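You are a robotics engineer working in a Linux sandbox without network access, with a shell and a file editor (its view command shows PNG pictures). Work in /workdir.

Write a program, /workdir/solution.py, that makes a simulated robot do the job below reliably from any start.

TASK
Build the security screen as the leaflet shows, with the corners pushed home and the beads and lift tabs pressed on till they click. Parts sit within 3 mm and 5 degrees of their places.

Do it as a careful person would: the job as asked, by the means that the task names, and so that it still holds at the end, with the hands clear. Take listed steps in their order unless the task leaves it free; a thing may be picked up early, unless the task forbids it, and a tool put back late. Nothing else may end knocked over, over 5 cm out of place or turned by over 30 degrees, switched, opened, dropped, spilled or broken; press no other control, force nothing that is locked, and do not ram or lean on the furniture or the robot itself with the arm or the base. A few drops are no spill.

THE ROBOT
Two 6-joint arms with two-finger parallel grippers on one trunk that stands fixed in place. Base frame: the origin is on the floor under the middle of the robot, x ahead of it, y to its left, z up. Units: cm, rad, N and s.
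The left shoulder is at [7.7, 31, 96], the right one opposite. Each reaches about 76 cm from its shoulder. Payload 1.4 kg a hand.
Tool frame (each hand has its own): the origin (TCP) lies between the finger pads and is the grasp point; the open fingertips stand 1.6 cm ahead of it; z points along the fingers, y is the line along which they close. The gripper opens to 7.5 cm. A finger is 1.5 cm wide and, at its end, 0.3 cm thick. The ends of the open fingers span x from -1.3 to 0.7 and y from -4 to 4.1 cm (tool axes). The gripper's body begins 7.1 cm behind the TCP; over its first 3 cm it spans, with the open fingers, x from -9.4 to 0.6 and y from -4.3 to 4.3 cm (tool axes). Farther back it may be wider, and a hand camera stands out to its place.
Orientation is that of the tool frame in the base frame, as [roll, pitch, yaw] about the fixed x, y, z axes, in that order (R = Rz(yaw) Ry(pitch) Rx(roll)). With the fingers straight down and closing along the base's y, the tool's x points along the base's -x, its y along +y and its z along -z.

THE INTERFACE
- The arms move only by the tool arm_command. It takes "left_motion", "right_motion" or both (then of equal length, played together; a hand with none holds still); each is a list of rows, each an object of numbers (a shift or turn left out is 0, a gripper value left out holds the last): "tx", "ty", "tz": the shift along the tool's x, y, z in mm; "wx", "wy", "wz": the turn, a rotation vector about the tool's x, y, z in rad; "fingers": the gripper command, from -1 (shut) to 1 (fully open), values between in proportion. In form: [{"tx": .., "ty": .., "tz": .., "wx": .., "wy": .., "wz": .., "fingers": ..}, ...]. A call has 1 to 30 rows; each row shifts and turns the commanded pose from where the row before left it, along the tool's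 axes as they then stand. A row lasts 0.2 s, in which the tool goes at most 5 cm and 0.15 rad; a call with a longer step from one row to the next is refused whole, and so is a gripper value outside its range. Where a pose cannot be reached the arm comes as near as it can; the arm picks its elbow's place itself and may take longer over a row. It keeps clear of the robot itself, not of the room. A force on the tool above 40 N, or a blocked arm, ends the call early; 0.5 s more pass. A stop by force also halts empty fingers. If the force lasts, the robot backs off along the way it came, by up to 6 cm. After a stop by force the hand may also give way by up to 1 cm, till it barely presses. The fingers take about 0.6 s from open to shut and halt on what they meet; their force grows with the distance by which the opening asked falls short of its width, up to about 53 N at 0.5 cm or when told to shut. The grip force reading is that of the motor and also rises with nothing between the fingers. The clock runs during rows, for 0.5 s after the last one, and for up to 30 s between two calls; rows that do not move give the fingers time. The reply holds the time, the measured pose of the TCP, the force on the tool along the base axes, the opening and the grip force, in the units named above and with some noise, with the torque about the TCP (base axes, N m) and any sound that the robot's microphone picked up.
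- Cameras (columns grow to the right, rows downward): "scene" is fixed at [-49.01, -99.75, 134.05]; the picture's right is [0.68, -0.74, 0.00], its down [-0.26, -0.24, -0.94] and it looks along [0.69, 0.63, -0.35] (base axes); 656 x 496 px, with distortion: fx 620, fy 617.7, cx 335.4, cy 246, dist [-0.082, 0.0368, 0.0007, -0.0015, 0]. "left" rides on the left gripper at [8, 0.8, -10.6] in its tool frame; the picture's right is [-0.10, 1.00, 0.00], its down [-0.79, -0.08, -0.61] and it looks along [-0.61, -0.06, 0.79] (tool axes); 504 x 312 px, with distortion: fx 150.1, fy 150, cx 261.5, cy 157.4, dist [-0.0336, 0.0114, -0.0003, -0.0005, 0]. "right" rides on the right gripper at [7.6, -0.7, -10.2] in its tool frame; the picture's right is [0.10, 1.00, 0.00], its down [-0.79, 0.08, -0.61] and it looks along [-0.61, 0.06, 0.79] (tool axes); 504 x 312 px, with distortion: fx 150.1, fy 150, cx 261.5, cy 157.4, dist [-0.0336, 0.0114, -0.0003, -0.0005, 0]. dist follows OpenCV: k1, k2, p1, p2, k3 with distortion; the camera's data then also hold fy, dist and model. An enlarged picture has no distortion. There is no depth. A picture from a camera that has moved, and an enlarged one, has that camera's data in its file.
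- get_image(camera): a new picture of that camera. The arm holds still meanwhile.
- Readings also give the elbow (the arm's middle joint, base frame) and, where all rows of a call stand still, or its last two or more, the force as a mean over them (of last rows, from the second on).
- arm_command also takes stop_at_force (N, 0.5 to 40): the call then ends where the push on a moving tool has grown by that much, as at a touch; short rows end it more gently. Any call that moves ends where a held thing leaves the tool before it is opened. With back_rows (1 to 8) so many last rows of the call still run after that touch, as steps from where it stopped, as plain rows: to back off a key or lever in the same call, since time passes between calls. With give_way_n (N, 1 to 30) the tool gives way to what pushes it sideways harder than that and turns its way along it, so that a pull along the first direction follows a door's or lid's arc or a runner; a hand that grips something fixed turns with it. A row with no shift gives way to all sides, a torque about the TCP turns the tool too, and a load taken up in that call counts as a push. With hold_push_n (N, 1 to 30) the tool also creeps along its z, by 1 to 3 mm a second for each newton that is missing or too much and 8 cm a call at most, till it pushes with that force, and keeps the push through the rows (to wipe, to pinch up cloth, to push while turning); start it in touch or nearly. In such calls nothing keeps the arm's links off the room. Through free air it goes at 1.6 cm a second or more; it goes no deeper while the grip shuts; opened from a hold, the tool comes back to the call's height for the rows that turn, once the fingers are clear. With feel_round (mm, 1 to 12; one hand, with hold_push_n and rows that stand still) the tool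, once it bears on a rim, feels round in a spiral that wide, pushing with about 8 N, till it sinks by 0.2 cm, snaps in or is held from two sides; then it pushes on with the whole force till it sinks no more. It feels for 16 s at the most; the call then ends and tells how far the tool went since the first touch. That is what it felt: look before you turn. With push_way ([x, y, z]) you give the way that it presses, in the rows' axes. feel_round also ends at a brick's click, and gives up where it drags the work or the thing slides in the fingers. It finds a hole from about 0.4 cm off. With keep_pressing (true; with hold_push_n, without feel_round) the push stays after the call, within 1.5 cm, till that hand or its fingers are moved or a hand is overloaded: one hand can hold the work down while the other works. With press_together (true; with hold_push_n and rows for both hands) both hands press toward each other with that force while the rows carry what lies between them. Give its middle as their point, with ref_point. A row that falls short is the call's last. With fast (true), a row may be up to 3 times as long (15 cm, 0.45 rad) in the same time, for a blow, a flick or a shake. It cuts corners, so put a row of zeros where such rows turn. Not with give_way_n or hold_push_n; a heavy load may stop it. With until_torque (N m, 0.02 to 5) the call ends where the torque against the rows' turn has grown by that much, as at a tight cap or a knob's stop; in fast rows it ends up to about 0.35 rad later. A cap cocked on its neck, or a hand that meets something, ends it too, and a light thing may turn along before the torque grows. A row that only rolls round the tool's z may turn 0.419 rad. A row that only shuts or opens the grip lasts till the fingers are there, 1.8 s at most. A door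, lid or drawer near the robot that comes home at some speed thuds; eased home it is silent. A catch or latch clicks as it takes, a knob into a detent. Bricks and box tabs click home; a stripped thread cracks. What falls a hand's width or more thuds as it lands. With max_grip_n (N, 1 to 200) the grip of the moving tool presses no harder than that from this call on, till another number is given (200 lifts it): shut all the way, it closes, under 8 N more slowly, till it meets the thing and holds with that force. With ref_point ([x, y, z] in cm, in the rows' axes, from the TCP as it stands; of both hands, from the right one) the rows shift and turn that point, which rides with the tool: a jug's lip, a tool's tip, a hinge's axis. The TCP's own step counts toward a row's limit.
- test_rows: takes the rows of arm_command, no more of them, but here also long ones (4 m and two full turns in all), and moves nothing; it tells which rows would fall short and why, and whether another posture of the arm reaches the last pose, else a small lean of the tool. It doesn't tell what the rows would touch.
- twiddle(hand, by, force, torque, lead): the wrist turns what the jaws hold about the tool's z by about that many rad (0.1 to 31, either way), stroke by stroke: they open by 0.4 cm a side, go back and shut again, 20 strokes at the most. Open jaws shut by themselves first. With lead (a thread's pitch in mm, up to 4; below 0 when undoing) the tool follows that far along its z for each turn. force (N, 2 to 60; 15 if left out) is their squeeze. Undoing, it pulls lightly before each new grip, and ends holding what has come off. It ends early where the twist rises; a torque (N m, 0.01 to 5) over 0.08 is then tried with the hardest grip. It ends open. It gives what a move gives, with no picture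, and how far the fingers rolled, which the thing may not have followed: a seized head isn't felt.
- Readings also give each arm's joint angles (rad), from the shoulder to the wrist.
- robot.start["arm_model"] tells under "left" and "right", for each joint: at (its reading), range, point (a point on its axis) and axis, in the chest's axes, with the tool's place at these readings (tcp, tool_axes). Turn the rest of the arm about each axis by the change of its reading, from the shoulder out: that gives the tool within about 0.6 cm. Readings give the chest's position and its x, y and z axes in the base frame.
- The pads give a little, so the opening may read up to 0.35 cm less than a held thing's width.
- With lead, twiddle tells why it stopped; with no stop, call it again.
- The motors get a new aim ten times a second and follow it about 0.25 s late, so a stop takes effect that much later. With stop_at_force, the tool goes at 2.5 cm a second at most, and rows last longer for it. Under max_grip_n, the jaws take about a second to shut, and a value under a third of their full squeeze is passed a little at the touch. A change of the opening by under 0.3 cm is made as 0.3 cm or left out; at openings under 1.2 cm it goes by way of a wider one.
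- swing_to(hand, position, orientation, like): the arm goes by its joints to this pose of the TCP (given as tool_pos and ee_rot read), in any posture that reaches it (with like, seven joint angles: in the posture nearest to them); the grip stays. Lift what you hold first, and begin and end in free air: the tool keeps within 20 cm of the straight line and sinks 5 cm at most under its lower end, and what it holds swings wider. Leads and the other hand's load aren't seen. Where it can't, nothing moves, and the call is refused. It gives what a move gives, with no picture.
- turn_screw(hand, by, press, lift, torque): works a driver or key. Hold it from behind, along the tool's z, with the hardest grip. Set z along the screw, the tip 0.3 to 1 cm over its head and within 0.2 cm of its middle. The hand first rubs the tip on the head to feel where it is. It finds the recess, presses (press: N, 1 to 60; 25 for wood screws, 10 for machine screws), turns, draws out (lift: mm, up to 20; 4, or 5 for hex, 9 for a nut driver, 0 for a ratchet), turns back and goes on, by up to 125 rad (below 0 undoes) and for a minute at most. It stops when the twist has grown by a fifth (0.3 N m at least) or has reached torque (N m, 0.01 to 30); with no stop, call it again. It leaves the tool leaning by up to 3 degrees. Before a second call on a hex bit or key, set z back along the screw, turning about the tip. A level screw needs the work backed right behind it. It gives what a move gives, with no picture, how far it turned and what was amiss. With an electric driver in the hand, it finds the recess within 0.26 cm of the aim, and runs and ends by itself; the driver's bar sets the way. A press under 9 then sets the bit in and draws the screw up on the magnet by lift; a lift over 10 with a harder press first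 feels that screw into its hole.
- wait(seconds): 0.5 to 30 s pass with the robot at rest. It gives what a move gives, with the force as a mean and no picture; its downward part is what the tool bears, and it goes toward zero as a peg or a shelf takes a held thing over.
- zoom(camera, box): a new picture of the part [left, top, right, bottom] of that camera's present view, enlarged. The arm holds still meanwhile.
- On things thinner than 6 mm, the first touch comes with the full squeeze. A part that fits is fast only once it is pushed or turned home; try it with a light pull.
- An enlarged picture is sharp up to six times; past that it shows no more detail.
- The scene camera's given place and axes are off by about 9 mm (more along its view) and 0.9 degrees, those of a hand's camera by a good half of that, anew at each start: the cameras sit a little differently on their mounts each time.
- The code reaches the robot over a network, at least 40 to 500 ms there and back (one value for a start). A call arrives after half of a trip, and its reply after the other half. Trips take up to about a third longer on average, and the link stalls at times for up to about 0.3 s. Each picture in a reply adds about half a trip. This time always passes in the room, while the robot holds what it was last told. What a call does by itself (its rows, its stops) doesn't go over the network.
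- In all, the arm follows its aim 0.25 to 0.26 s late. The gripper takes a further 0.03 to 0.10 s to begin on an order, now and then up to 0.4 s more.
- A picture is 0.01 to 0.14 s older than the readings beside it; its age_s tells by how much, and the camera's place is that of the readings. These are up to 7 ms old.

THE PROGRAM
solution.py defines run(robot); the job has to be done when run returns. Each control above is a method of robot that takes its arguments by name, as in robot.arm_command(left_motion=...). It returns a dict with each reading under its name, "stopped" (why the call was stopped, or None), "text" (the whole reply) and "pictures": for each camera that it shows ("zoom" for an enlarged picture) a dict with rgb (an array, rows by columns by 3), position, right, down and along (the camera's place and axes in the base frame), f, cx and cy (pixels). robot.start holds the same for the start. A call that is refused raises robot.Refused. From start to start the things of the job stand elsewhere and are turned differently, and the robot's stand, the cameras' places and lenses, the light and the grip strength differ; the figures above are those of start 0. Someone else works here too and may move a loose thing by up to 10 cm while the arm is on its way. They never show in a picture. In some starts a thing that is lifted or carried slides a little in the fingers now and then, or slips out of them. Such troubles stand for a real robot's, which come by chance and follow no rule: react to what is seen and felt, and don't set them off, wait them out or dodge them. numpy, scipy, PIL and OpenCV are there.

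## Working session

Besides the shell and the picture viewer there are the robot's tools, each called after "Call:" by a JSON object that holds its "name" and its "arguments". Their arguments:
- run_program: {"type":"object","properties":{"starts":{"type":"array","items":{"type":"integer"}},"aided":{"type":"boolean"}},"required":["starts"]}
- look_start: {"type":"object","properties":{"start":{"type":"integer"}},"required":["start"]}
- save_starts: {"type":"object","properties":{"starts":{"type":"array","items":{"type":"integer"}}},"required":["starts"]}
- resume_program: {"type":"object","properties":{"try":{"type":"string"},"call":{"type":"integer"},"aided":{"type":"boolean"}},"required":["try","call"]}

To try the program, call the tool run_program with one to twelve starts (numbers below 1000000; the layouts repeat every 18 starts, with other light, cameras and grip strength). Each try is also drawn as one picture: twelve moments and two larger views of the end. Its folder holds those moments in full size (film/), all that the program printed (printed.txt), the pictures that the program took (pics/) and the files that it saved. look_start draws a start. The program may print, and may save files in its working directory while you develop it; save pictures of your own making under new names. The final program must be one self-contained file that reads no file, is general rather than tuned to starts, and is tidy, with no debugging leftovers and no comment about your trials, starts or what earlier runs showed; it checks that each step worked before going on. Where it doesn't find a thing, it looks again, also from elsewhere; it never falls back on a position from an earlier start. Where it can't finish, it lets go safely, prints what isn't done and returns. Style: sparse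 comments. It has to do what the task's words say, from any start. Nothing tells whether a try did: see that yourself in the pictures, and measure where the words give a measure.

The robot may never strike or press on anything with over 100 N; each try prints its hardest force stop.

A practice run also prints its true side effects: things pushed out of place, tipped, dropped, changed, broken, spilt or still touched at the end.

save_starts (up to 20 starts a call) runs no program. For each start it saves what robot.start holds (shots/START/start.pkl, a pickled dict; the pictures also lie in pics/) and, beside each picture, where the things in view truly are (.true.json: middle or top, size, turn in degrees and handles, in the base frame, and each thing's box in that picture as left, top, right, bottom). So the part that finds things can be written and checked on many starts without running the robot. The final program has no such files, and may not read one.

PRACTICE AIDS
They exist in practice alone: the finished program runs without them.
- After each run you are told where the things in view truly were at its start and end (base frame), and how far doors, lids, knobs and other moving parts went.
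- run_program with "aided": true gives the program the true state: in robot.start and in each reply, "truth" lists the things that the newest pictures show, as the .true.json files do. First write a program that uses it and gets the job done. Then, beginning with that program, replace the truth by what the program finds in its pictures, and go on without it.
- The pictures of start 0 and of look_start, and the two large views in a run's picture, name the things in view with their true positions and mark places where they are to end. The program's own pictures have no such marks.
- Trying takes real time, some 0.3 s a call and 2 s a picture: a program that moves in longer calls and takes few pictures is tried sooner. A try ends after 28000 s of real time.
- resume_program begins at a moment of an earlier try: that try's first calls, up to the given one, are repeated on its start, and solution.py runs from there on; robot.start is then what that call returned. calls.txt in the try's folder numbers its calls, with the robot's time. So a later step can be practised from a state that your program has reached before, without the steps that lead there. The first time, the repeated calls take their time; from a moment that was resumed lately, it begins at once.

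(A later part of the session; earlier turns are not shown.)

```bash
cd /workdir && cat src/l_mesh.py src/n_job.py
```

```text
# ---------------------------------------------------------------- the mesh

MESH_LONG, MESH_WIDE, MESH_THICK = 11.85, 8.35, 0.2
SLOPES = np.arange(15, 56, 3) * DEG
FLIPS = [pose((0, 0, 0.1), rot(PI * axis)) @ pose((0, 0, -0.1)) for axis in np.vstack([np.zeros(3), np.eye(3)])]
BITE, CRADLE = 2.2, 5.0
WIGGLES = np.vstack([np.eye(3), -np.eye(3)]) * (0.18, 0.18, 0.012)


def sloping(screen, slope, short=0.0, height=0.0):
    """The mesh with its left edge over its seat and its right edge raised."""
    return screen @ pose((short - MESH_LONG, 0, LEDGE + height), rot((0, -slope, 0))) @ pose((MESH_LONG, 0, 0))


def at_edge(y, side, slant, pitch=0.0, width=MESH_THICK):
    """The tool's pose, in the mesh's axes, when the mesh's right edge lies across the lower pad."""
    inward = np.array([-np.cos(slant), np.sin(slant), 0])
    R = rot((0, -pitch, 0)) @ np.c_[np.cross(side * UP, inward), side * UP, inward]
    return pose((MESH_LONG, y, 0), R) @ pose((0, side * width / 2, BITE + slant - TIP))


class MeshLayer(Builder):
    def lowering(self, mesh, y, side, slant, slope):
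        """Poses in which the open hand lets the mesh's edge down to just above the rail, and its slope then."""
        hand, screen = self.world.right, self.screen("left rail")
        first = np.array([slope - 0.1, slant, 0.1, 0.4])
        for pitch, turned in itertools.product(np.arange(22, 45, 4) * DEG, np.minimum(slant, np.array([25, 12, 0]) * DEG)):
            low = np.arcsin((1.75 + (BITE + turned) * np.cos(turned) * np.sin(pitch)) / (2 * MESH_LONG))
            path = [sloping(screen, a, short) @ at_edge(y, side, b, c, CRADLE)
                    for a, b, c, short in np.linspace(first, (low, turned, pitch - low, -0.3), 14)]
            if self.clearance(hand, path + [shifted(path[-1], 4 * screen[:3, 0])], CRADLE, [mesh], partner=False).min() > 0.25:
                return path, low
        return None

    def landings(self, mesh, rel):
        """The slopes at which the right hand, at rel on the mesh, can set its far edge down, and their costs."""
        hand = self.world.right
        poses = np.array([sloping(self.screen(), slope, 0.5, height) @ rel for slope in SLOPES for height in (0, 6)])
        free = self.clearance(hand, poses, CRADLE, [mesh], partner=False).reshape(-1, 2).min(1) > 1
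        room = hand.joints(poses)[1].reshape(-1, 2).min(1)
        return list(zip(5 * SLOPES[free] + 0.3 / room[free], SLOPES[free]))

    def first_workable(self, mesh, plans):
        for cost, hold, slope in sorted(plans)[:80]:
            if self.lowering(mesh, *hold, slope):
                return cost, hold, slope
        return np.inf, None, None

    def holds(self, mesh, shifts):
        """The holds, with their costs, that the right hand can take on the mesh at those places along the slot."""
        hand, found = self.world.right, []
        for hold in itertools.product((-6.8, -4, -1), (-1, 1), np.arange(0, 81, 8) * DEG):
            rel = at_edge(*hold)
            poses = [raised(mesh.T @ pose(-shift * X_AXIS) @ rel, z) for shift in shifts for z in np.linspace(0, hold[0] + 13.3, 4)]
            if ((mesh.shape.gap(apply(rel, HAND_BALLS[:, :3])) - HAND_BALLS[:, 3]).min() > 0.8
                    and self.clearance(hand, poses, 3.0, [mesh], partner=False).min() > 0.5):
                found.append((hold[2] - 0.1 * hold[0] + 0.1 / hand.joints(poses)[1].min(), hold))
        return found

    def grip_mesh(self, mesh, hold):
        hand = self.world.right
        self.travel(hand, raised(mesh.T @ at_edge(*hold), hold[0] + 13.3), 3.0)
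        self.world.doubt([mesh], 0.25, 0.02, lying=False)
        self.inspect(hand, [mesh], around((mesh.T @ at_edge(*hold))[:3, 3], 5))
        T = mesh.T @ at_edge(*hold)
        hand.line(raised(T, hold[0] + 12.8))
        hand.line(T, 1.0)
        if hand.settle(T, 0.08, 4) > 0.4:
            hand.line(raised(T, hold[0] + 13.3))
            raise Failed("the fingers met something at the mesh")
        self.close_on(hand, mesh, MESH_THICK)

    def take_mesh(self, mesh):
        """Lifts the mesh out by its near edge; one that stands too near is first moved along its slot."""
        world, hand = self.world, self.world.right
        outward = unit((mesh.middle - hand.chain.base) * [1, 1, 0])
        world.place(mesh, min((mesh.T @ flip for flip in FLIPS), key=lambda T: T[2, 1] + T[:3, 0] @ outward))

        def plan(shift):
            return self.first_workable(mesh, [(own + cost, hold, slope) for own, hold in self.holds(mesh, [shift])
                                              for cost, slope in self.landings(mesh, at_edge(*hold))])

        spare = 4.8 - apply(inv(mesh.T), world.named("stand")[0].middle)[0]
        cost, hold, slope = plan(0)
        if plan(spare)[0] + 1 < cost and (holds := self.holds(mesh, [0, spare])):
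            goal = mesh.T @ pose(-spare * X_AXIS)
            self.grip_mesh(mesh, min(holds, key=lambda entry: entry[0] - 2 * entry[1][2])[1])
            T = goal @ inv(mesh.rel)
            for step in (raised(hand.T, 0.8), raised(T, 0.8), T):
                hand.line(step, 0.4)
            hand.set_width(3.0)
            hand.held = None
            world.place(mesh, mesh.T)
            hand.line(raised(hand.T, mesh.points[:, 2].max() + 4.5 - hand.T[2, 3]))
            cost, hold, slope = plan(0)
        if not hold:
            raise Failed("no grip brings the mesh into the frame")
        self.grip_mesh(mesh, hold)
        self.mesh_plan = hold, slope
        hand.ramp(raised(hand.command, 6.5), 0.6)

    def aim_edge(self, mesh, short, height):
        """The tool's pose that has the sagging mesh's far edge that short of and above its seat."""
        hand = self.world.right
        ends = apply(mesh.T, [(-MESH_LONG, y, 0) for y in (-MESH_WIDE, MESH_WIDE)])
        grip = pose(hand.T[:3, 3])
        axis = unit(ends[np.argmin(ends[:, 2])] - grip[:3, 3])
        twist = -axis * mesh.T[2, 1] / np.cross(axis, mesh.T[:3, 1])[2]
        turns = np.array([grip @ pose(rotation=rot(share * twist)) @ inv(grip) for share in (1, 0.7, 0.35, 0)])
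        level = turns[0] @ mesh.T
        x, y, z = apply(level, (-MESH_LONG, 0, 0))
        edge = flat(x, y, np.arctan2(-level[0, 1], level[1, 1]), z)
        poses = self.screen("left rail") @ pose((short - MESH_LONG, 0, LEDGE + height)) @ inv(edge) @ turns @ hand.T
        free = self.clearance(hand, poses, CRADLE, [mesh], partner=False)
        return poses[np.argmax(np.minimum(hand.joints(poses)[1], 0.08) + (free > 0.5))]

    def lay_mesh(self):
        """Sets the far edge on the flanges, lets the near edge down on one finger, and draws that finger out."""
        world, hand, helper = self.world, self.world.right, self.world.left
        if "mesh" in self.parts:
            return
        mesh = world.named("mesh")[0]
        if not hand.held:
            self.take_mesh(mesh)
        hold, slope = self.mesh_plan
        self.travel(hand, sloping(self.screen("left rail"), slope, 0.6, 6) @ inv(mesh.rel))
        self.vantage(helper, np.vstack([self.outline(CORNERS[::2]), raised(mesh.T, -3)[:3, 3] + around(0, 12)]),
                     face=unit(UP - self.screen()[:3, 0]))
        world.doubt([mesh], 0.3, 0.1, lying=False)
        self.watch_mesh(mesh)
        for short, height, within in ((0.8, 3, 0.3), (0.7, 1.8, 0.1), (0.6, 0.7, 0.15), (0.4, 0.1, 0.3)):
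            T = self.aim_edge(mesh, short, height)
            hand.glide(T, 0.5)
            hand.settle(T, within, 3, apply(mesh.rel, (-MESH_LONG, 0, 0)))
            self.watch_mesh(mesh)
        slope = self.first_workable(mesh, [(abs(s - np.arcsin(mesh.T[2, 0])), hold, s) for s in SLOPES])[2]
        if not slope:
            raise Failed("the hand has no room to let the mesh down")
        self.touch(helper, apply(self.parts["left rail"].T, (0, -0.2, HEIGHT)), list(self.parts.values()))
        helper.bear_down(4, 1.0)
        path, low = self.lowering(mesh, *hold, slope)
        slip = between(sloping(self.screen("left rail"), slope, 0.4) @ at_edge(*hold), hand.T)
        for width in (1.5, 3, CRADLE):
            hand.send([hand.command], width)
        hand.held, self.parts["mesh"] = None, mesh
        world.place(mesh, sloping(self.screen("left rail"), low))
        hand.follow([nudged(T, slip * share) for T, share in zip(path, np.linspace(0.9, 0, len(path)))], 0.8)
        helper.line(raised(helper.T))
        self.vantage(helper, self.outline(CORNERS))
        world.doubt([mesh], 0.4, 0.03)
        self.unsettle(0.2, 0.015)
        for _ in range(3):
            self.watch_mesh(mesh)
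            miss = self.mesh_miss(mesh).diagonal().clip(-1, 1)
            miss[0] *= miss[0] < -0.3
            if abs(miss).max() < 0.08:
                break
            hand.settle(shifted(hand.T, self.screen()[:3, :2] @ miss), 0.05, 3)
            world.doubt([mesh], norm(miss), norm(miss) / 20)
        self.touch(helper, apply(mesh.T, (1.5 - MESH_LONG, 0, MESH_THICK + 0.6)), [mesh])
        helper.bear_down(2.5, 1.8)
        hand.ramp(shifted(hand.command, 4 * self.screen()[:3, 0]), 0.3)
        world.place(mesh, resting(mesh, mesh.T, TOP + LEDGE))
        world.doubt([mesh], 0.3, 0.04, lying=False)
        helper.line(raised(helper.T))
        hand.line(raised(hand.T, 4))
        self.park(hand)

    def mesh_miss(self, mesh):
        """How far the middles of the mesh's left and right edge are from their seats, in the screen's axes."""
        return np.array([(x, 0) - apply(inv(self.screen(rail)) @ mesh.T, (x, 0, 0))[:2]
                         for x, rail in ((-MESH_LONG, "left rail"), (MESH_LONG, "right rail"))])

    def watch_mesh(self, mesh):
        self.world.doubt([mesh], 0.08, 0.015, lying=False)
        self.unsettle(0.04, 0.004)
        self.inspect(self.world.left, [mesh], np.vstack([mesh.points, self.outline(CORNERS)]))

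    def overhang(self, mesh):
        """The shift and turn that take the mesh off the rails on which the camera sees it lie."""
        eye, rows, wanted = self.world.left.camera[:3, 3], list(0.05 * np.diag([1, 1, 30])), [0, 0, 0]
        corners = eye + (mesh.points - eye) * ((TOP + HEIGHT + MESH_THICK - eye[2]) / (mesh.points[:, 2:] - eye[2]))
        for rail in (self.parts[seat] for seat in SIDES):
            for corner, overlap in zip(corners, TUBE / 2 - apply(inv(rail.T), corners)[:, 1]):
                if overlap > 0.04:
                    rows.append([*rail.T[:2, 1], np.cross(corner - mesh.middle, rail.T[:3, 1])[2]])
                    wanted.append(overlap + 0.15)
        return np.linalg.lstsq(np.array(rows), np.array(wanted), rcond=None)[0]

    def seat_mesh(self):
        """Feels whether the mesh lies down on the flanges, and draws it along with the fingertips until it does."""
        world, hand, mesh = self.world, self.world.left, self.parts["mesh"]
        if mesh.fast:
            return
        for _ in range(6):
            self.view_frame(0.5)
            self.watch_mesh(mesh)
            move = self.overhang(mesh)
            self.touch(hand, np.r_[mesh.middle[:2], TOP + HEIGHT + 0.4], [mesh], 6.0)
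            start = hand.T
            for x, y, turn in [np.zeros(3), move, *(move + WIGGLES)]:
                aim = nudged(start, np.array([x, y, 0, 0, 0, turn]))
                for _ in range(3 * bool(x or y or turn)):
                    hand.glide(raised(aim, hand.T[2, 3] - aim[2, 3]), 0.2)
                hand.bear_down(2.0, 2.0)
                if apply(hand.T, (0, 0, TIP))[2] < TOP + LEDGE + MESH_THICK + 0.27:
                    hand.line(raised(hand.T))
                    mesh.shape = SHAPES["laid mesh"]
                    return self.fasten("mesh")
            hand.line(raised(hand.T))
            world.place(mesh, nudged(mesh.T, np.r_[move[:2], 0, 0, 0, move[2]]))
            world.doubt([mesh], 0.4, 0.04, lying=False)
        raise Failed("the mesh does not drop into the frame")

    def touch(self, hand, point, ignore, width=0.3):
        """Brings the fingertips down to just above a point; gives the pose in which they rest on it."""
        headings = yaw_of(self.screen()) + np.arange(4) * PI / 2
        poses = np.array([tips_at(point, facing(heading, tilt), point[2] - TOP) for heading in headings for tilt in TILTS[2:8]])
        free = np.minimum(*[self.clearance(hand, raised(poses, z), width, ignore) for z in (0, 2.5)])
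        cost = 0.12 / hand.joints(poses)[1].clip(0.01) + 30 * (1 + poses[:, 2, 2]) - 0.2 * poses[:, :3, 0] @ hand.T[:3, 0]
        if free.max() < 0.05:
            raise Failed("the fingertips don't reach the place to press")
        T = poses[np.argmin(np.where(free >= 0.05, cost, np.inf))]
        self.travel(hand, raised(T, 2.5), width, alone=True)
        self.world.look(hand)
        hand.line(raised(T, 0.4), 0.8)
        hand.settle(raised(T, 0.15), 0.08, 3)
        return T


# ---------------------------------------------------------------- the job

class Job(Fitter):
    def empty(self, hand):
        """Lays down what the hand holds, unless it is the mesh, and lifts the hand clear."""
        world, body = self.world, hand.held
        if body:
            if hand.width < hand.grip_width - 0.5:
                hand.held = None
                for member in set(body.group) & set(world.bodies):
                    world.forget(member)
            elif body.name == "mesh":
                hand.line(raised(hand.T, max(0, TOP + 7 - body.points[:, 2].min())), 0.6)
            else:
                if body.points[:, 2].min() > TOP + 0.3:
                    self.set_aside(hand)
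                hand.set_width(hand.width + 1.2)
                world.let_go(hand)
        if hand.T[2, 3] < TOP + 5:
            hand.line(raised(hand.T), 1.0)

    def set_aside(self, hand):
        """Lowers the held body on to a free place until it is felt to rest."""
        body = hand.held
        if hand.T[2, 3] < TOP + 5:
            hand.line(raised(hand.T), 1.0)
        poses, cost = self.free_places(body, resting(body, body.T))
        tools = poses[np.argsort(cost)] @ inv(body.rel)
        fine = np.minimum(*[self.clearance(hand, raised(tools, z), OPEN, partner=False) for z in (0.3, 5)]) > CLEAR
        if not fine.any():
            raise Failed("there is no place for the %s" % body.name)
        self.travel(hand, raised(tools[fine][0], 5))
        for height in np.arange(2.5, -1.1, -0.4):
            hand.line(raised(tools[fine][0], height), 0.8)
            if hand.push[2] < -3:
                break

    def review(self):
        """Tells from where the parts lie which seats are taken."""
        self.parts = {}
        for seat, (name, _, anchor) in SEATS.items():
            for body in self.world.named(name):
                if seat not in self.parts and body not in self.parts.values() and anchor in [None, *self.parts]:
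                    self.parts[seat], body.riders = body, []
                    if not self.seated(seat):
                        del self.parts[seat]
                    elif body.fast:
                        self.fasten(seat)

    def seated(self, seat):
        """Whether a part is in its seat, or lined up in front of it."""
        part, anchor = self.parts[seat], SEATS[seat].anchor
        for joint in {(seat, anchor), (anchor, seat)} & set(JOINTS):
            return self.engaged(joint) or (abs(self.play(*joint) - (RUN_UP, 0, 0)) < (1.2, 0.8, 0.15)).all()
        turns = FLIPS if seat == "mesh" else [flat(0, 0, turn) for turn in (0, PI * (seat not in SIDES))]
        misses = np.array([between(self.seat_of(seat), part.T @ turn) for turn in turns]).reshape(-1, 2, 3)
        return (norm(misses) < (8 if seat == "bottom rail" else 5.5 if seat == "top rail" else 1.5, 0.3)).all(1).any()

    def recover(self):
        for hand in self.world.hands:
            self.empty(hand)
        self.find_missing()
        self.review()
        if self.parts and not self.world.right.held:
            self.view_frame(0.5)
            self.review()

    def steps(self):
        return [(self.lay_rail, "bottom rail"), *[(self.fit_corner, seat) for seat in CORNERS[:2]],
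                (self.fit_side, "left rail"), (self.fit_side, "right rail"),
                (self.lay_rail, "top rail"), *[(self.fit_corner, seat) for seat in CORNERS[2:]],
                (self.fit_top,), (self.square_up,), (self.lay_mesh,), (self.seat_mesh,), (self.square_up,),
                *[(self.fit_bead, seat) for seat in SEATS if "bead" in seat],
                (self.fit_tab, "left tab"), (self.fit_tab, "right tab"), (self.square_up,)]
```

```bash
cd /workdir && cat harness.py exp/trace.py && cat src/g_plan.py
```

```text
# ---- practice harness (not part of the final program)
import pickle, os, glob, time, sys, traceback
np.set_printoptions(precision=2, suppress=True, linewidth=170)
LOG = open('log.txt', 'a') if not globals().get('OFFLINE') else sys.stdout
def log(*a):
    print('[%d %.0f]' % (Rec.n, Rec.t), *a, file=LOG, flush=True)
class Rec:
    n = 0; t = 0
    def __init__(s, robot):
        s.robot, s.start, s.Refused = robot, robot.start, robot.Refused
        s.file = open('rec.pkl', 'wb'); s.put('start', {}, robot.start)
    def put(s, name, k, r):
        r = dict(r); r['pictures'] = {c: dict(p, rgb=cv2.imencode('.png', p['rgb'], [cv2.IMWRITE_PNG_COMPRESSION, 1])[1]) for c, p in r.get('pictures', {}).items()}
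        pickle.dump((name, k, r), s.file); s.file.flush()
    def __getattr__(s, name):
        if name.startswith('__'): raise AttributeError(name)
        def call(**k):
            Rec.n += 1
            r = getattr(s.robot, name)(**k); s.put(name, k, r); s.last = r
            Rec.t = r.get('time_s', Rec.t)
            extra = [l for l in r['text'].split('\n') if l.strip() and not l.startswith(('left_', 'right_', 'time_s', 'chest', 'pictures', 'stops so')) and 'joints allow' not in l]
            if (r['stopped'] or extra) and name != 'zoom': log('  reply:', r['stopped'], extra)
            return r
        return call
class _P(pickle.Pickler):
    def persistent_id(s, o):
        if isinstance(o, Rec): return ('robot', None)
        if isinstance(o, type) and o.__name__ in globals() and globals()[o.__name__] is o and o.__module__ == Rec.__module__: return ('class', o.__name__)
        if isinstance(o, Shape):
            for k, v in SHAPES.items():
                if v is o: return ('shape', k)
class _U(pickle.Unpickler):
    def persistent_load(s, i):
        return s.robot if i[0] == 'robot' else globals()[i[1]] if i[0] == 'class' else SHAPES[i[1]]
def checkpoint(name, obj, robot):
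    os.makedirs('ck', exist_ok=True)
    with open('ck/%04d_%s.pkl' % (Rec.n, name), 'wb') as f: _P(f).dump((Rec.n, robot.start, obj))
def load_checkpoint(path, robot):
    u = _U(open(glob.glob(path)[0], 'rb')); u.robot = robot
    Rec.n, robot.start, obj = u.load()
    return obj
def overlay(pic, cam, bodies, screens=(), scale=2, col=(0, 0, 255)):
    im = cv2.resize(np.clip(pic.rgb[..., ::-1], 0, 255).astype(np.uint8), None, fx=scale, fy=scale, interpolation=cv2.INTER_CUBIC)
    bodies = [b for b in bodies if len(b.shape.edges)]
    if not bodies: return im
    own, local, owner, _ = segments(pic, cam, bodies, 6)
    px = pic.pixels(local); k = (local[..., 2] > 2).all(1) & pic.shows(px, -5).all(1); px, local = px[k], local[k]
    d, _ = trace(cam, pic.rays(px).reshape(-1, 3), bodies + list(screens), -0.01)
    k = (d.reshape(-1, 2) > local[..., 2]).all(1)
    for a, b in ((px[k] + 0.5) * scale - 0.5) * 16:
        cv2.line(im, tuple(map(int, a)), tuple(map(int, b)), col, 1, cv2.LINE_AA, 4)
    return im
def snap(world, hand, tag=''):
    os.makedirs('ov', exist_ok=True)
    for i, p in enumerate(world.pictures):
        cv2.imwrite('ov/%04d_%s_%d.jpg' % (Rec.n, tag, i), overlay(p, hand.camera, world.bodies, world.screens(hand)))
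def truth_bodies(things):
    B = []; nl = 0
    for t in things:
        x, y, _ = t['centre']; T = flat(x, y, t['yaw'] * DEG, 74); n = t['name']
        if 'rail' in n: B.append(Body({'stu': 'studded rail', 'pla': 'top rail', 'sho': 'short rail'}[n[:3]], T @ flat(0, -0.6, 0)))
        elif 'corner' in n: B.append(Body('corner', T @ flat(-1.7, -1.7, 0)))
        elif 'short' in n: B.append(Body('short bead', T))
        elif 'long' in n: B.append(Body(['brown bead', 'black bead'][nl], T)); nl += 1
        elif 'tab' in n: B.append(Body('tab', T @ pose((0, 1, 0.8), rot((PI / 2, 0, 0)))))
        elif 'stand' in n: B.append(Body('stand', T @ flat(0, 0, PI / 2)))
        elif 'mesh' in n: B.append(Body('mesh', flat(x, y, t['yaw'] * DEG, 82.95) @ pose((0, 0.1, 0), rot((PI / 2, 0, 0)))))
    return B
def all_truth(reply):
    th = {}
    def walk(o):
        if isinstance(o, dict) and 'centre' in o: th[(o['name'], tuple(o['centre']))] = o
        elif isinstance(o, dict): [walk(v) for v in o.values()]
        elif isinstance(o, list): [walk(v) for v in o]
    walk(reply.get('truth', []))
    return list(th.values())
def tell_truth(robot, *bodies):
    th = all_truth(robot.last)
    for b in bodies:
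        if th:
            t = min(th, key=lambda t: norm(np.array(t['centre']) - b.middle))
            log('   truth', t['name'], t['centre'], t['yaw'], t['tilt'], '| mine', b.middle, round(yaw_of(b.T) / DEG, 1), round(np.arccos(min(1, b.T[2, 2])) / DEG, 1))
import ctypes
    for _n in ('scipy_openblas_set_num_threads64_', 'scipy_openblas_set_num_threads', 'openblas_set_num_threads'):
        if hasattr(ctypes.CDLL(_l), _n): getattr(ctypes.CDLL(_l), _n)(1)

import functools
def _fmt(a):
    if isinstance(a, Body): return '<%s %s>' % (a.name, a.middle[:2].round(1))
    if isinstance(a, Hand): return a.side
    if isinstance(a, Grip): return 'grip(w%.1f c%.1f at %s tilt %.0f)' % (a.width, a.cost, a.rel[:3, 3].round(1), np.arcsin(-a.rel[2, 0]) / DEG)
    if isinstance(a, np.ndarray): return 'T(%s yaw %.0f)' % (a[:3, 3].round(1), yaw_of(a) / DEG) if a.shape == (4, 4) else str(a) if a.size < 7 else '..'
    if isinstance(a, (list, tuple)): return '[%s]' % ','.join(map(_fmt, a)) if len(a) < 4 else '[..%d]' % len(a)
    if isinstance(a, float): return '%.2f' % a
    return str(a)
def traced(cls, *names):
    for n in names:
        def wrap_(f, n=n):
            @functools.wraps(f)
            def g(self, *a, **k):
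                log(n, *map(_fmt, a)); return f(self, *a, **k)
            return g
        if hasattr(cls, n): setattr(cls, n, wrap_(getattr(cls, n)))
def after(cls, n):
    def deco(h):
        f = getattr(cls, n)
        def g(self, *a, **k):
            r = f(self, *a, **k); h(self, r, *a, **k); return r
        setattr(cls, n, g)
    return deco
D6 = np.array([1, 1, 1, 57.3, 57.3, 57.3])
traced(Job, 'vantage', 'touch', 'push_in', 'pick', 'put', 'relay', 'slide_on', 'hover', 'rake', 'recover', 'stand_up')
_fit = World.fit
def fit(self, hand, pictures, *a, **k):
    before = {b: b.T for b in self.bodies}; T = hand.T
    r = _fit(self, hand, pictures, *a, **k)
    if not a and not k:
        log('   fit', hand.side, between(T, hand.T) * D6, *['%s %s' % (b.name, between(t, b.T) * D6) for b, t in before.items() if norm(between(t, b.T) * [1, 1, 1, 6, 6, 6]) > 0.1])
        if not globals().get('OFFLINE'): snap(self, hand, hand.side[0])
    return r
World.fit = fit
@after(World, 'agreement')
def _(self, r, hand, pictures, bodies, *a, **k):
    if sys._getframe(2).f_code.co_name == 'inspect': log('   agree', bodies[0].name, '%.2f %.0f' % r[:2])
@after(Hand, 'settle')
def _(self, r, T, *a, **k): log('   settle', between(T, self.T) * D6, 'push', self.push)
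@after(Hand, 'press')
def _(self, r, T, force, *a, **k):
    L = sys._getframe(2).f_locals
    log('   press %.1f' % norm(force), 'off', between(L.get('T', T), self.T) * D6, 'push', self.push, 'w %.2f' % self.width)
@after(Hand, 'ramp')
def _(self, r, *a, **k):
    F = sys._getframe(2)
    if F.f_code.co_name == 'slide_on':
        L = F.f_locals
        log('   slide plays', (L['plays'] * [1, 1, 57.3]).ravel(), 'moved %.2f wig %d stride %.2f' % (L['moved'], L['wiggle'], L['stride']), 'err', between(L['aim'], self.T) * D6, 'push', self.push)
def report(b):
    for j in JOINTS:
        if j[0] in b.parts and j[1] in b.parts: log('   joint', j, b.play(*j) * [1, 1, 57.3])
    tell_truth(b.world.robot, *b.parts.values())
@after(Builder, 'view_frame')
def _(self, r, *a): log('   view gaps', np.array([self.play(*j)[0] for j in JOINTS if set(j) <= set(self.parts)]), 'skew %.2f' % self.skew() if len(self.parts) > 7 else '', [self.play(*j)[1].round(2) for j in joints_across('top rail') if set(j) <= set(self.parts)])
@after(Hand, 'bear_down')
def _(self, r, *a): log('   bear', apply(self.T, (0, 0, TIP)), 'push', self.push)
@after(MeshLayer, 'overhang')
def _(self, r, *a): log('   overhang', r * [1, 1, 57.3])
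@after(MeshLayer, 'first_workable')
def _(self, r, mesh, plans): log('   mesh plan', np.array(r[1] or (0, 0, 0)) * [1, 1, 57.3], 'slope', (r[2] or 0) / DEG, 'cost %.1f' % r[0])
@after(MeshLayer, 'watch_mesh')
def _(self, r, mesh): log('   mesh miss', self.mesh_miss(mesh).ravel(), 'edge z', apply(mesh.T, [(-11.85, -8.35, 0), (-11.85, 8.35, 0), (11.85, 0, 0)])[:, 2]); tell_truth(self.world.robot, mesh)
traced(World, 'forget')
_ident = Finder.identify
def identify(self, hand, picture, options):
    n = len(self.world.bodies); _ident(self, hand, picture, options)
    log('   identify', sorted({o[0] for o in options}), options[0][1][:2, 3], '->', _fmt(self.world.bodies[n:]))
    if not globals().get('OFFLINE'): cv2.imwrite('ov/%04d_id.jpg' % Rec.n, overlay(picture, hand.camera, self.world.bodies, self.world.screens(hand), 1))
Finder.identify = identify
os.makedirs('ov', exist_ok=True)

# ---------------------------------------------------------------- moving without touching

# Balls (x, y, z, radius) in tool axes that cover the hand, and dots on one finger.
HAND_BALLS = np.array([(x, y, -8.2, 1.9) for x in (-8.4, -5.7, -3, -0.3) for y in (-3.1, 0, 3.1)]
                      + [(-4.4, 0, z, 3.6) for z in (-11.5, -14.5, -17.5)] + [(-8.6, 0, -10.5, 2.2)]
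                      + [(x, 0, -12, 1.6) for x in (0.5, 3, 5.5)] + [(8.7, 0, -11.6, 2.9)])
FINGER_DOTS = np.array([(x, y, z, radius) for z, outer, back, count, radius in (
    (1.6, 0.27, -0.57, 3, 0), (1.0, 0.38, -1.1, 3, 0), (0.3, 0.5, -1.7, 4, 0), (-1.1, 0.75, -2.9, 4, 0.1),
    (-3, 1.5, -4.5, 4, 0.3), (-4.7, 2.2, -6.2, 4, 0.4), (-6.2, 2.2, -9.5, 5, 0.5))
    for x in np.linspace(back, 0.57, count) for y in (0, outer)])
DROOP = 0.15  # how far the mesh may hang down from the fingers
ROBOT = Body("robot", np.eye(4), Shape(box((-9, 16.8), (-47, 47), (78.5, 85.5), False),
                                       box((-9, 3), (-5, 5), (85, 190), False)))
UNSEEN = [Body("stand", ORIGIN, Shape(box((20, 99), (-80, 80), (70, 91.5), False))),
          Body("leaflet", ORIGIN, Shape(box((66, 99), (-45, 45), (70, 101), False)))]


def facing(heading, tilt=0.0, lean=0.0):
    """Fingers down with the camera on the side opposite to heading; tilt swings the tips towards heading."""
    return rot(heading * UP) @ rot((lean, 0, 0)) @ rot((0, PI - tilt, 0))


def carry(T, dots):
    world = np.einsum("nij,kj->nki", T[:, :3, :3], dots[:, :3]) + T[:, None, :3, 3]
    return np.concatenate([world, np.tile(dots[:, 3:], (len(T), 1, 1))], -1)


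def finger_dots(width):
    return np.vstack([(FINGER_DOTS + [0, width / 2, 0, 0]) * [1, side, 1, 1] for side in (-1, 1)])


def arm_balls(hand, q, T):
    chain = hand.chain
    out = np.c_[np.cos(q[:, 0]), np.sin(q[:, 0]), np.zeros(len(q))]

    def towards(angle):
        return np.sin(angle)[:, None] * out + np.cos(angle)[:, None] * UP

    shoulder = chain.base + chain.shoulder * out
    elbow = shoulder + chain.upper * towards(q[:, 1])
    wrist = elbow + chain.fore * towards(q[:, 1] + q[:, 2] + chain.crook)
    pitch = q[:, 1:4].sum(1)
    motor = wrist + chain.neck * towards(pitch) + 6.3 * towards(pitch - PI / 2)
    centres = [*np.linspace(shoulder, elbow, 5), *np.linspace(elbow, wrist, 6)[1:], motor]
    links = np.concatenate([np.stack(centres, 1), np.full((len(q), len(centres), 1), 4.8)], -1)
    return np.concatenate([links, carry(T, HAND_BALLS)], 1)


def gap_to(balls, bodies, horizon=4.0):
    """For each set of balls, the least distance to the bodies (up to horizon)."""
    flat_balls = balls.reshape(-1, 4)
    gaps = np.full(len(flat_balls), horizon)
    low, high = (flat_balls[:, :3] + sign * (flat_balls[:, 3:] + horizon) for sign in (-1, 1))
    for body in bodies:
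        points = body.points
        near = np.flatnonzero(low[:, 2] < points[:, 2].max())
        near = near[((low[near] < points.max(0)) & (high[near] > points.min(0))).all(1)]
        if len(near):
            gap = body.shape.gap(apply(inv(body.T), flat_balls[near, :3])) - flat_balls[near, 3]
            standing = body.name in ("mesh", "leaflet") and np.ptp(points[:, 2]) > 8
            gaps[near] = np.minimum(gaps[near], gap - 0.8 * standing)
    return gaps.reshape(balls.shape[:2]).min(1)


class Planner:
    def __init__(self, world):
        self.world = world
        self.random = np.random.default_rng(0)

    def load_dots(self, body, rel):
        """Dots, in tool axes, on a body and its riders when it is held at rel."""
        back = rel @ inv(body.T)
        dots = np.vstack([apply(back @ b.T, b.shape.dots) for b in body.group])
        return np.c_[dots, DROOP * norm(dots) * (body.name == "mesh")]

    def clearance(self, hand, T, width, ignore=(), load=None, partner=True):
        """For each pose, the least distance of arm, fingers and load to anything else; negative out of reach."""
        T = np.array(T).reshape(-1, 4, 4)
        q, room = hand.joints(T)
        result, fine = np.full(len(T), -9.0), room > 0.02
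        if not fine.any():
            return result
        q, T = q[fine], T[fine]
        dots = finger_dots(width) if load is None else np.vstack([finger_dots(width), load])
        arm = arm_balls(hand, q, T)
        balls = np.concatenate([arm[:, 3:], carry(T, dots)], 1)
        bodies = [b for b in self.world.bodies if b not in ignore and b.parent is not hand]
        bodies += [space for space in UNSEEN if not self.world.named(space.name)]
        height = balls[..., 2] - np.where(balls[..., 3] > 0, balls[..., 3], -0.4) - TOP
        gaps = np.minimum(gap_to(balls, bodies + [ROBOT]), height.min(1))
        theirs = arm[:, :4]
        gaps = np.minimum(gaps, (norm(arm[:, 11:, None, :3] - theirs[:, None, :, :3]) - 8).min((1, 2)))
        other = self.world.other(hand)
        theirs = np.array([(*other.chain.base + (2, 0, 2), 5.5)])
        if partner:
            tips = np.array([(x, s * other.width / 2, z, r) for s in (-1, 1) for x, z, r in ((0, 0, 1.8), (-2, -4, 3.5))])
            theirs = np.vstack([arm_balls(other, other.true_q[None], other.T[None])[0], carry(other.T[None], tips)[0]])
        mine = np.concatenate([arm[:, 3:], carry(T, dots[::5] * [1, 1, 1, 0])], 1).reshape(-1, 4)
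        apart = cdist(mine[:, :3], theirs[:, :3]) - mine[:, 3:] - theirs[:, 3]
        gaps = np.minimum(gaps, apart.reshape(len(T), -1).min(1) - 4)
        result[fine] = gaps
        return result

    def coordinates(self, hand, T):
        """A pose as base yaw, wrist radius, fingertip height, hand pitch, swing and roll."""
        q = hand.chain.inverse(T)[0]
        radius = norm((apply(T, hand.chain.wrist) - hand.chain.base)[:2])
        return np.array([q[0], radius, T[2, 3], q[1:4].sum(), q[4], q[5]])

    def sweep(self, hand, knots):
        pieces = []
        for a, b in zip(knots, knots[1:]):
            count = int(norm((b - a) * [50, 1, 1, 25, 20, 14]) / 1.2) + 1
            pieces.append(np.linspace(a, b, count + 1)[1:])
        u = np.vstack(pieces)
        T = np.tile(np.eye(4), (len(u), 1, 1))
        T[:, :3, :3] = (Rotation.from_euler("ZYX", u[:, [0, 3, 4]]) * Rotation.from_euler("Z", u[:, 5:])).as_matrix()
        wrist = hand.chain.base[:2] + u[:, 1:2] * np.c_[np.cos(u[:, 0]), np.sin(u[:, 0])]
        T[:, :2, 3] = wrist - (T[:, :3, :3] @ hand.chain.wrist)[:, :2]
        T[:, 2, 3] = u[:, 2]
        return T

    def route(self, hand, goal, width, partner=True):
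        load = self.load_dots(hand.held, hand.held.rel) if hand.held else None
        ends = self.clearance(hand, [hand.T, goal], width, load=load, partner=partner)
        if ends[1] < 0:
            return None
        a, b = self.coordinates(hand, hand.T), self.coordinates(hand, goal)
        for attempt in range(160):
            spread = np.array([0.3, 9, 9, 0.4, 0.3, 0.5]) * min(1.5, attempt / 25)
            vias = [a + (b - a) * share + spread * self.random.normal(size=6) * [1, 1, 0, 1, 1, 1]
                    + [0, 0, spread[2] * self.random.uniform(0.5, 2.5), -spread[3] / 2, 0, 0]
                    for share in ((0.5,), (0.1, 0.9))[attempt % 2]]
            path = self.sweep(hand, [a, *vias, b])
            index = np.arange(len(path))
            wanted = np.minimum(1.5, np.minimum(ends[0] + 0.15 * index, ends[1] + 0.15 * index[::-1]) - 0.25)
            wanted[2:] = np.maximum(wanted[2:], -1 + 0.15 * index[2:]).clip(max=np.maximum(wanted[2:], 0))
            if hand.joints(path[2:])[1].min(initial=1) > 0.02 and all(
                    (self.clearance(hand, path[k::3], width, load=load, partner=partner) >= wanted[k::3]).all()
                    for k in range(min(3, len(path)))):
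                return path
        return None

    def travel(self, hand, goal, width=None, alone=False):
        """Moves through free air; the other arm makes way if it has to."""
        self.world.age()
        if hand.out_of_step:
            hand.catch_up()
        widest = max(hand.width, width or 0)
        path = self.route(hand, goal, widest)
        other = self.world.other(hand)
        if path is None and not other.held and not alone:
            self.park(other)
            path = self.route(hand, goal, widest)
        if path is None:
            raise Failed("no free way for the %s arm" % hand.side)
        hand.follow([*path[2:-2:3], goal], 4.8, width)
        hand.catch_up()

    def rest(self, hand):
        heading = 1.15 * hand.out
        return pose(hand.chain.base + rot(heading * UP) @ (24, 0, 5), facing(heading, 0.25))

    def park(self, hand):
        if norm(hand.T[:3, 3] - self.rest(hand)[:3, 3]) > 3:
            self.travel(hand, self.rest(hand), alone=True)

    def vantage(self, hand, points, shun=(), face=UP):
        """Moves to where the camera has a clear view of those points, away from the shunned camera places."""
        world, points = self.world, np.array(points)
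        centre, lens = points.mean(0), inv(hand.T) @ hand.camera
        bearing = np.arctan2(*(centre - hand.chain.base)[1::-1])
        blinds = world.named("mesh", "leaflet") + world.screens(hand)[2:4] + world.screens(hand)[5:]
        choices = []
        for turn, slant, distance, aside in itertools.product(
                (0, -0.5, 0.5, -1.1, 1.1, -1.6, 1.6), (0.1, 0.35, 0.6, 0.85), (19, 24, 30, 38, 48), (0.15, 0.35)):
            R = facing(bearing + turn, slant - aside)
            eye = centre - distance * facing(bearing + turn, slant)[:, 2]
            T = pose(eye - R @ lens[:3, 3], R)
            local = apply(inv(T @ lens), points)
            rays = local / np.maximum(local[:, 2:], 1)
            seen = (abs(rays[:, 0]) < 1.3) & (rays[:, 1] > -0.95) & (rays[:, 1] < -0.08 + 1.2 * (abs(rays[:, 0]) - 0.45).clip(0))
            cost = 0.012 * distance - 1.2 * unit(eye - centre) @ face + 0.05 * abs(turn) + self.random.uniform(0, 0.08)
            cost += sum(norm(eye - place) < 12 for place in shun)
            choices.append((cost - 2 * seen.mean(), cost, T, rays, local[:, 2], seen))
        load = self.load_dots(hand.held, hand.held.rel) if hand.held else None
        poses = np.array([choice[2] for choice in choices])
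        free = (self.clearance(hand, poses, OPEN, load=load, partner=bool(world.other(hand).held)) > 2) & (poses[:, 2, 3] > TOP + 6)
        best = sorted((choice for choice, fine in zip(choices, free) if fine), key=lambda choice: choice[0])[:40]
        best.sort(key=lambda c: c[1] - 2 * (c[5] & (trace(c[2] @ lens, c[3], blinds) > c[4] - 1)).mean())
        for choice in best[:4]:
            if self.route(hand, choice[2], OPEN, bool(world.other(hand).held)) is not None:
                return self.travel(hand, choice[2], None if hand.held else OPEN)
        raise Failed("the %s camera gets no view" % hand.side)
```

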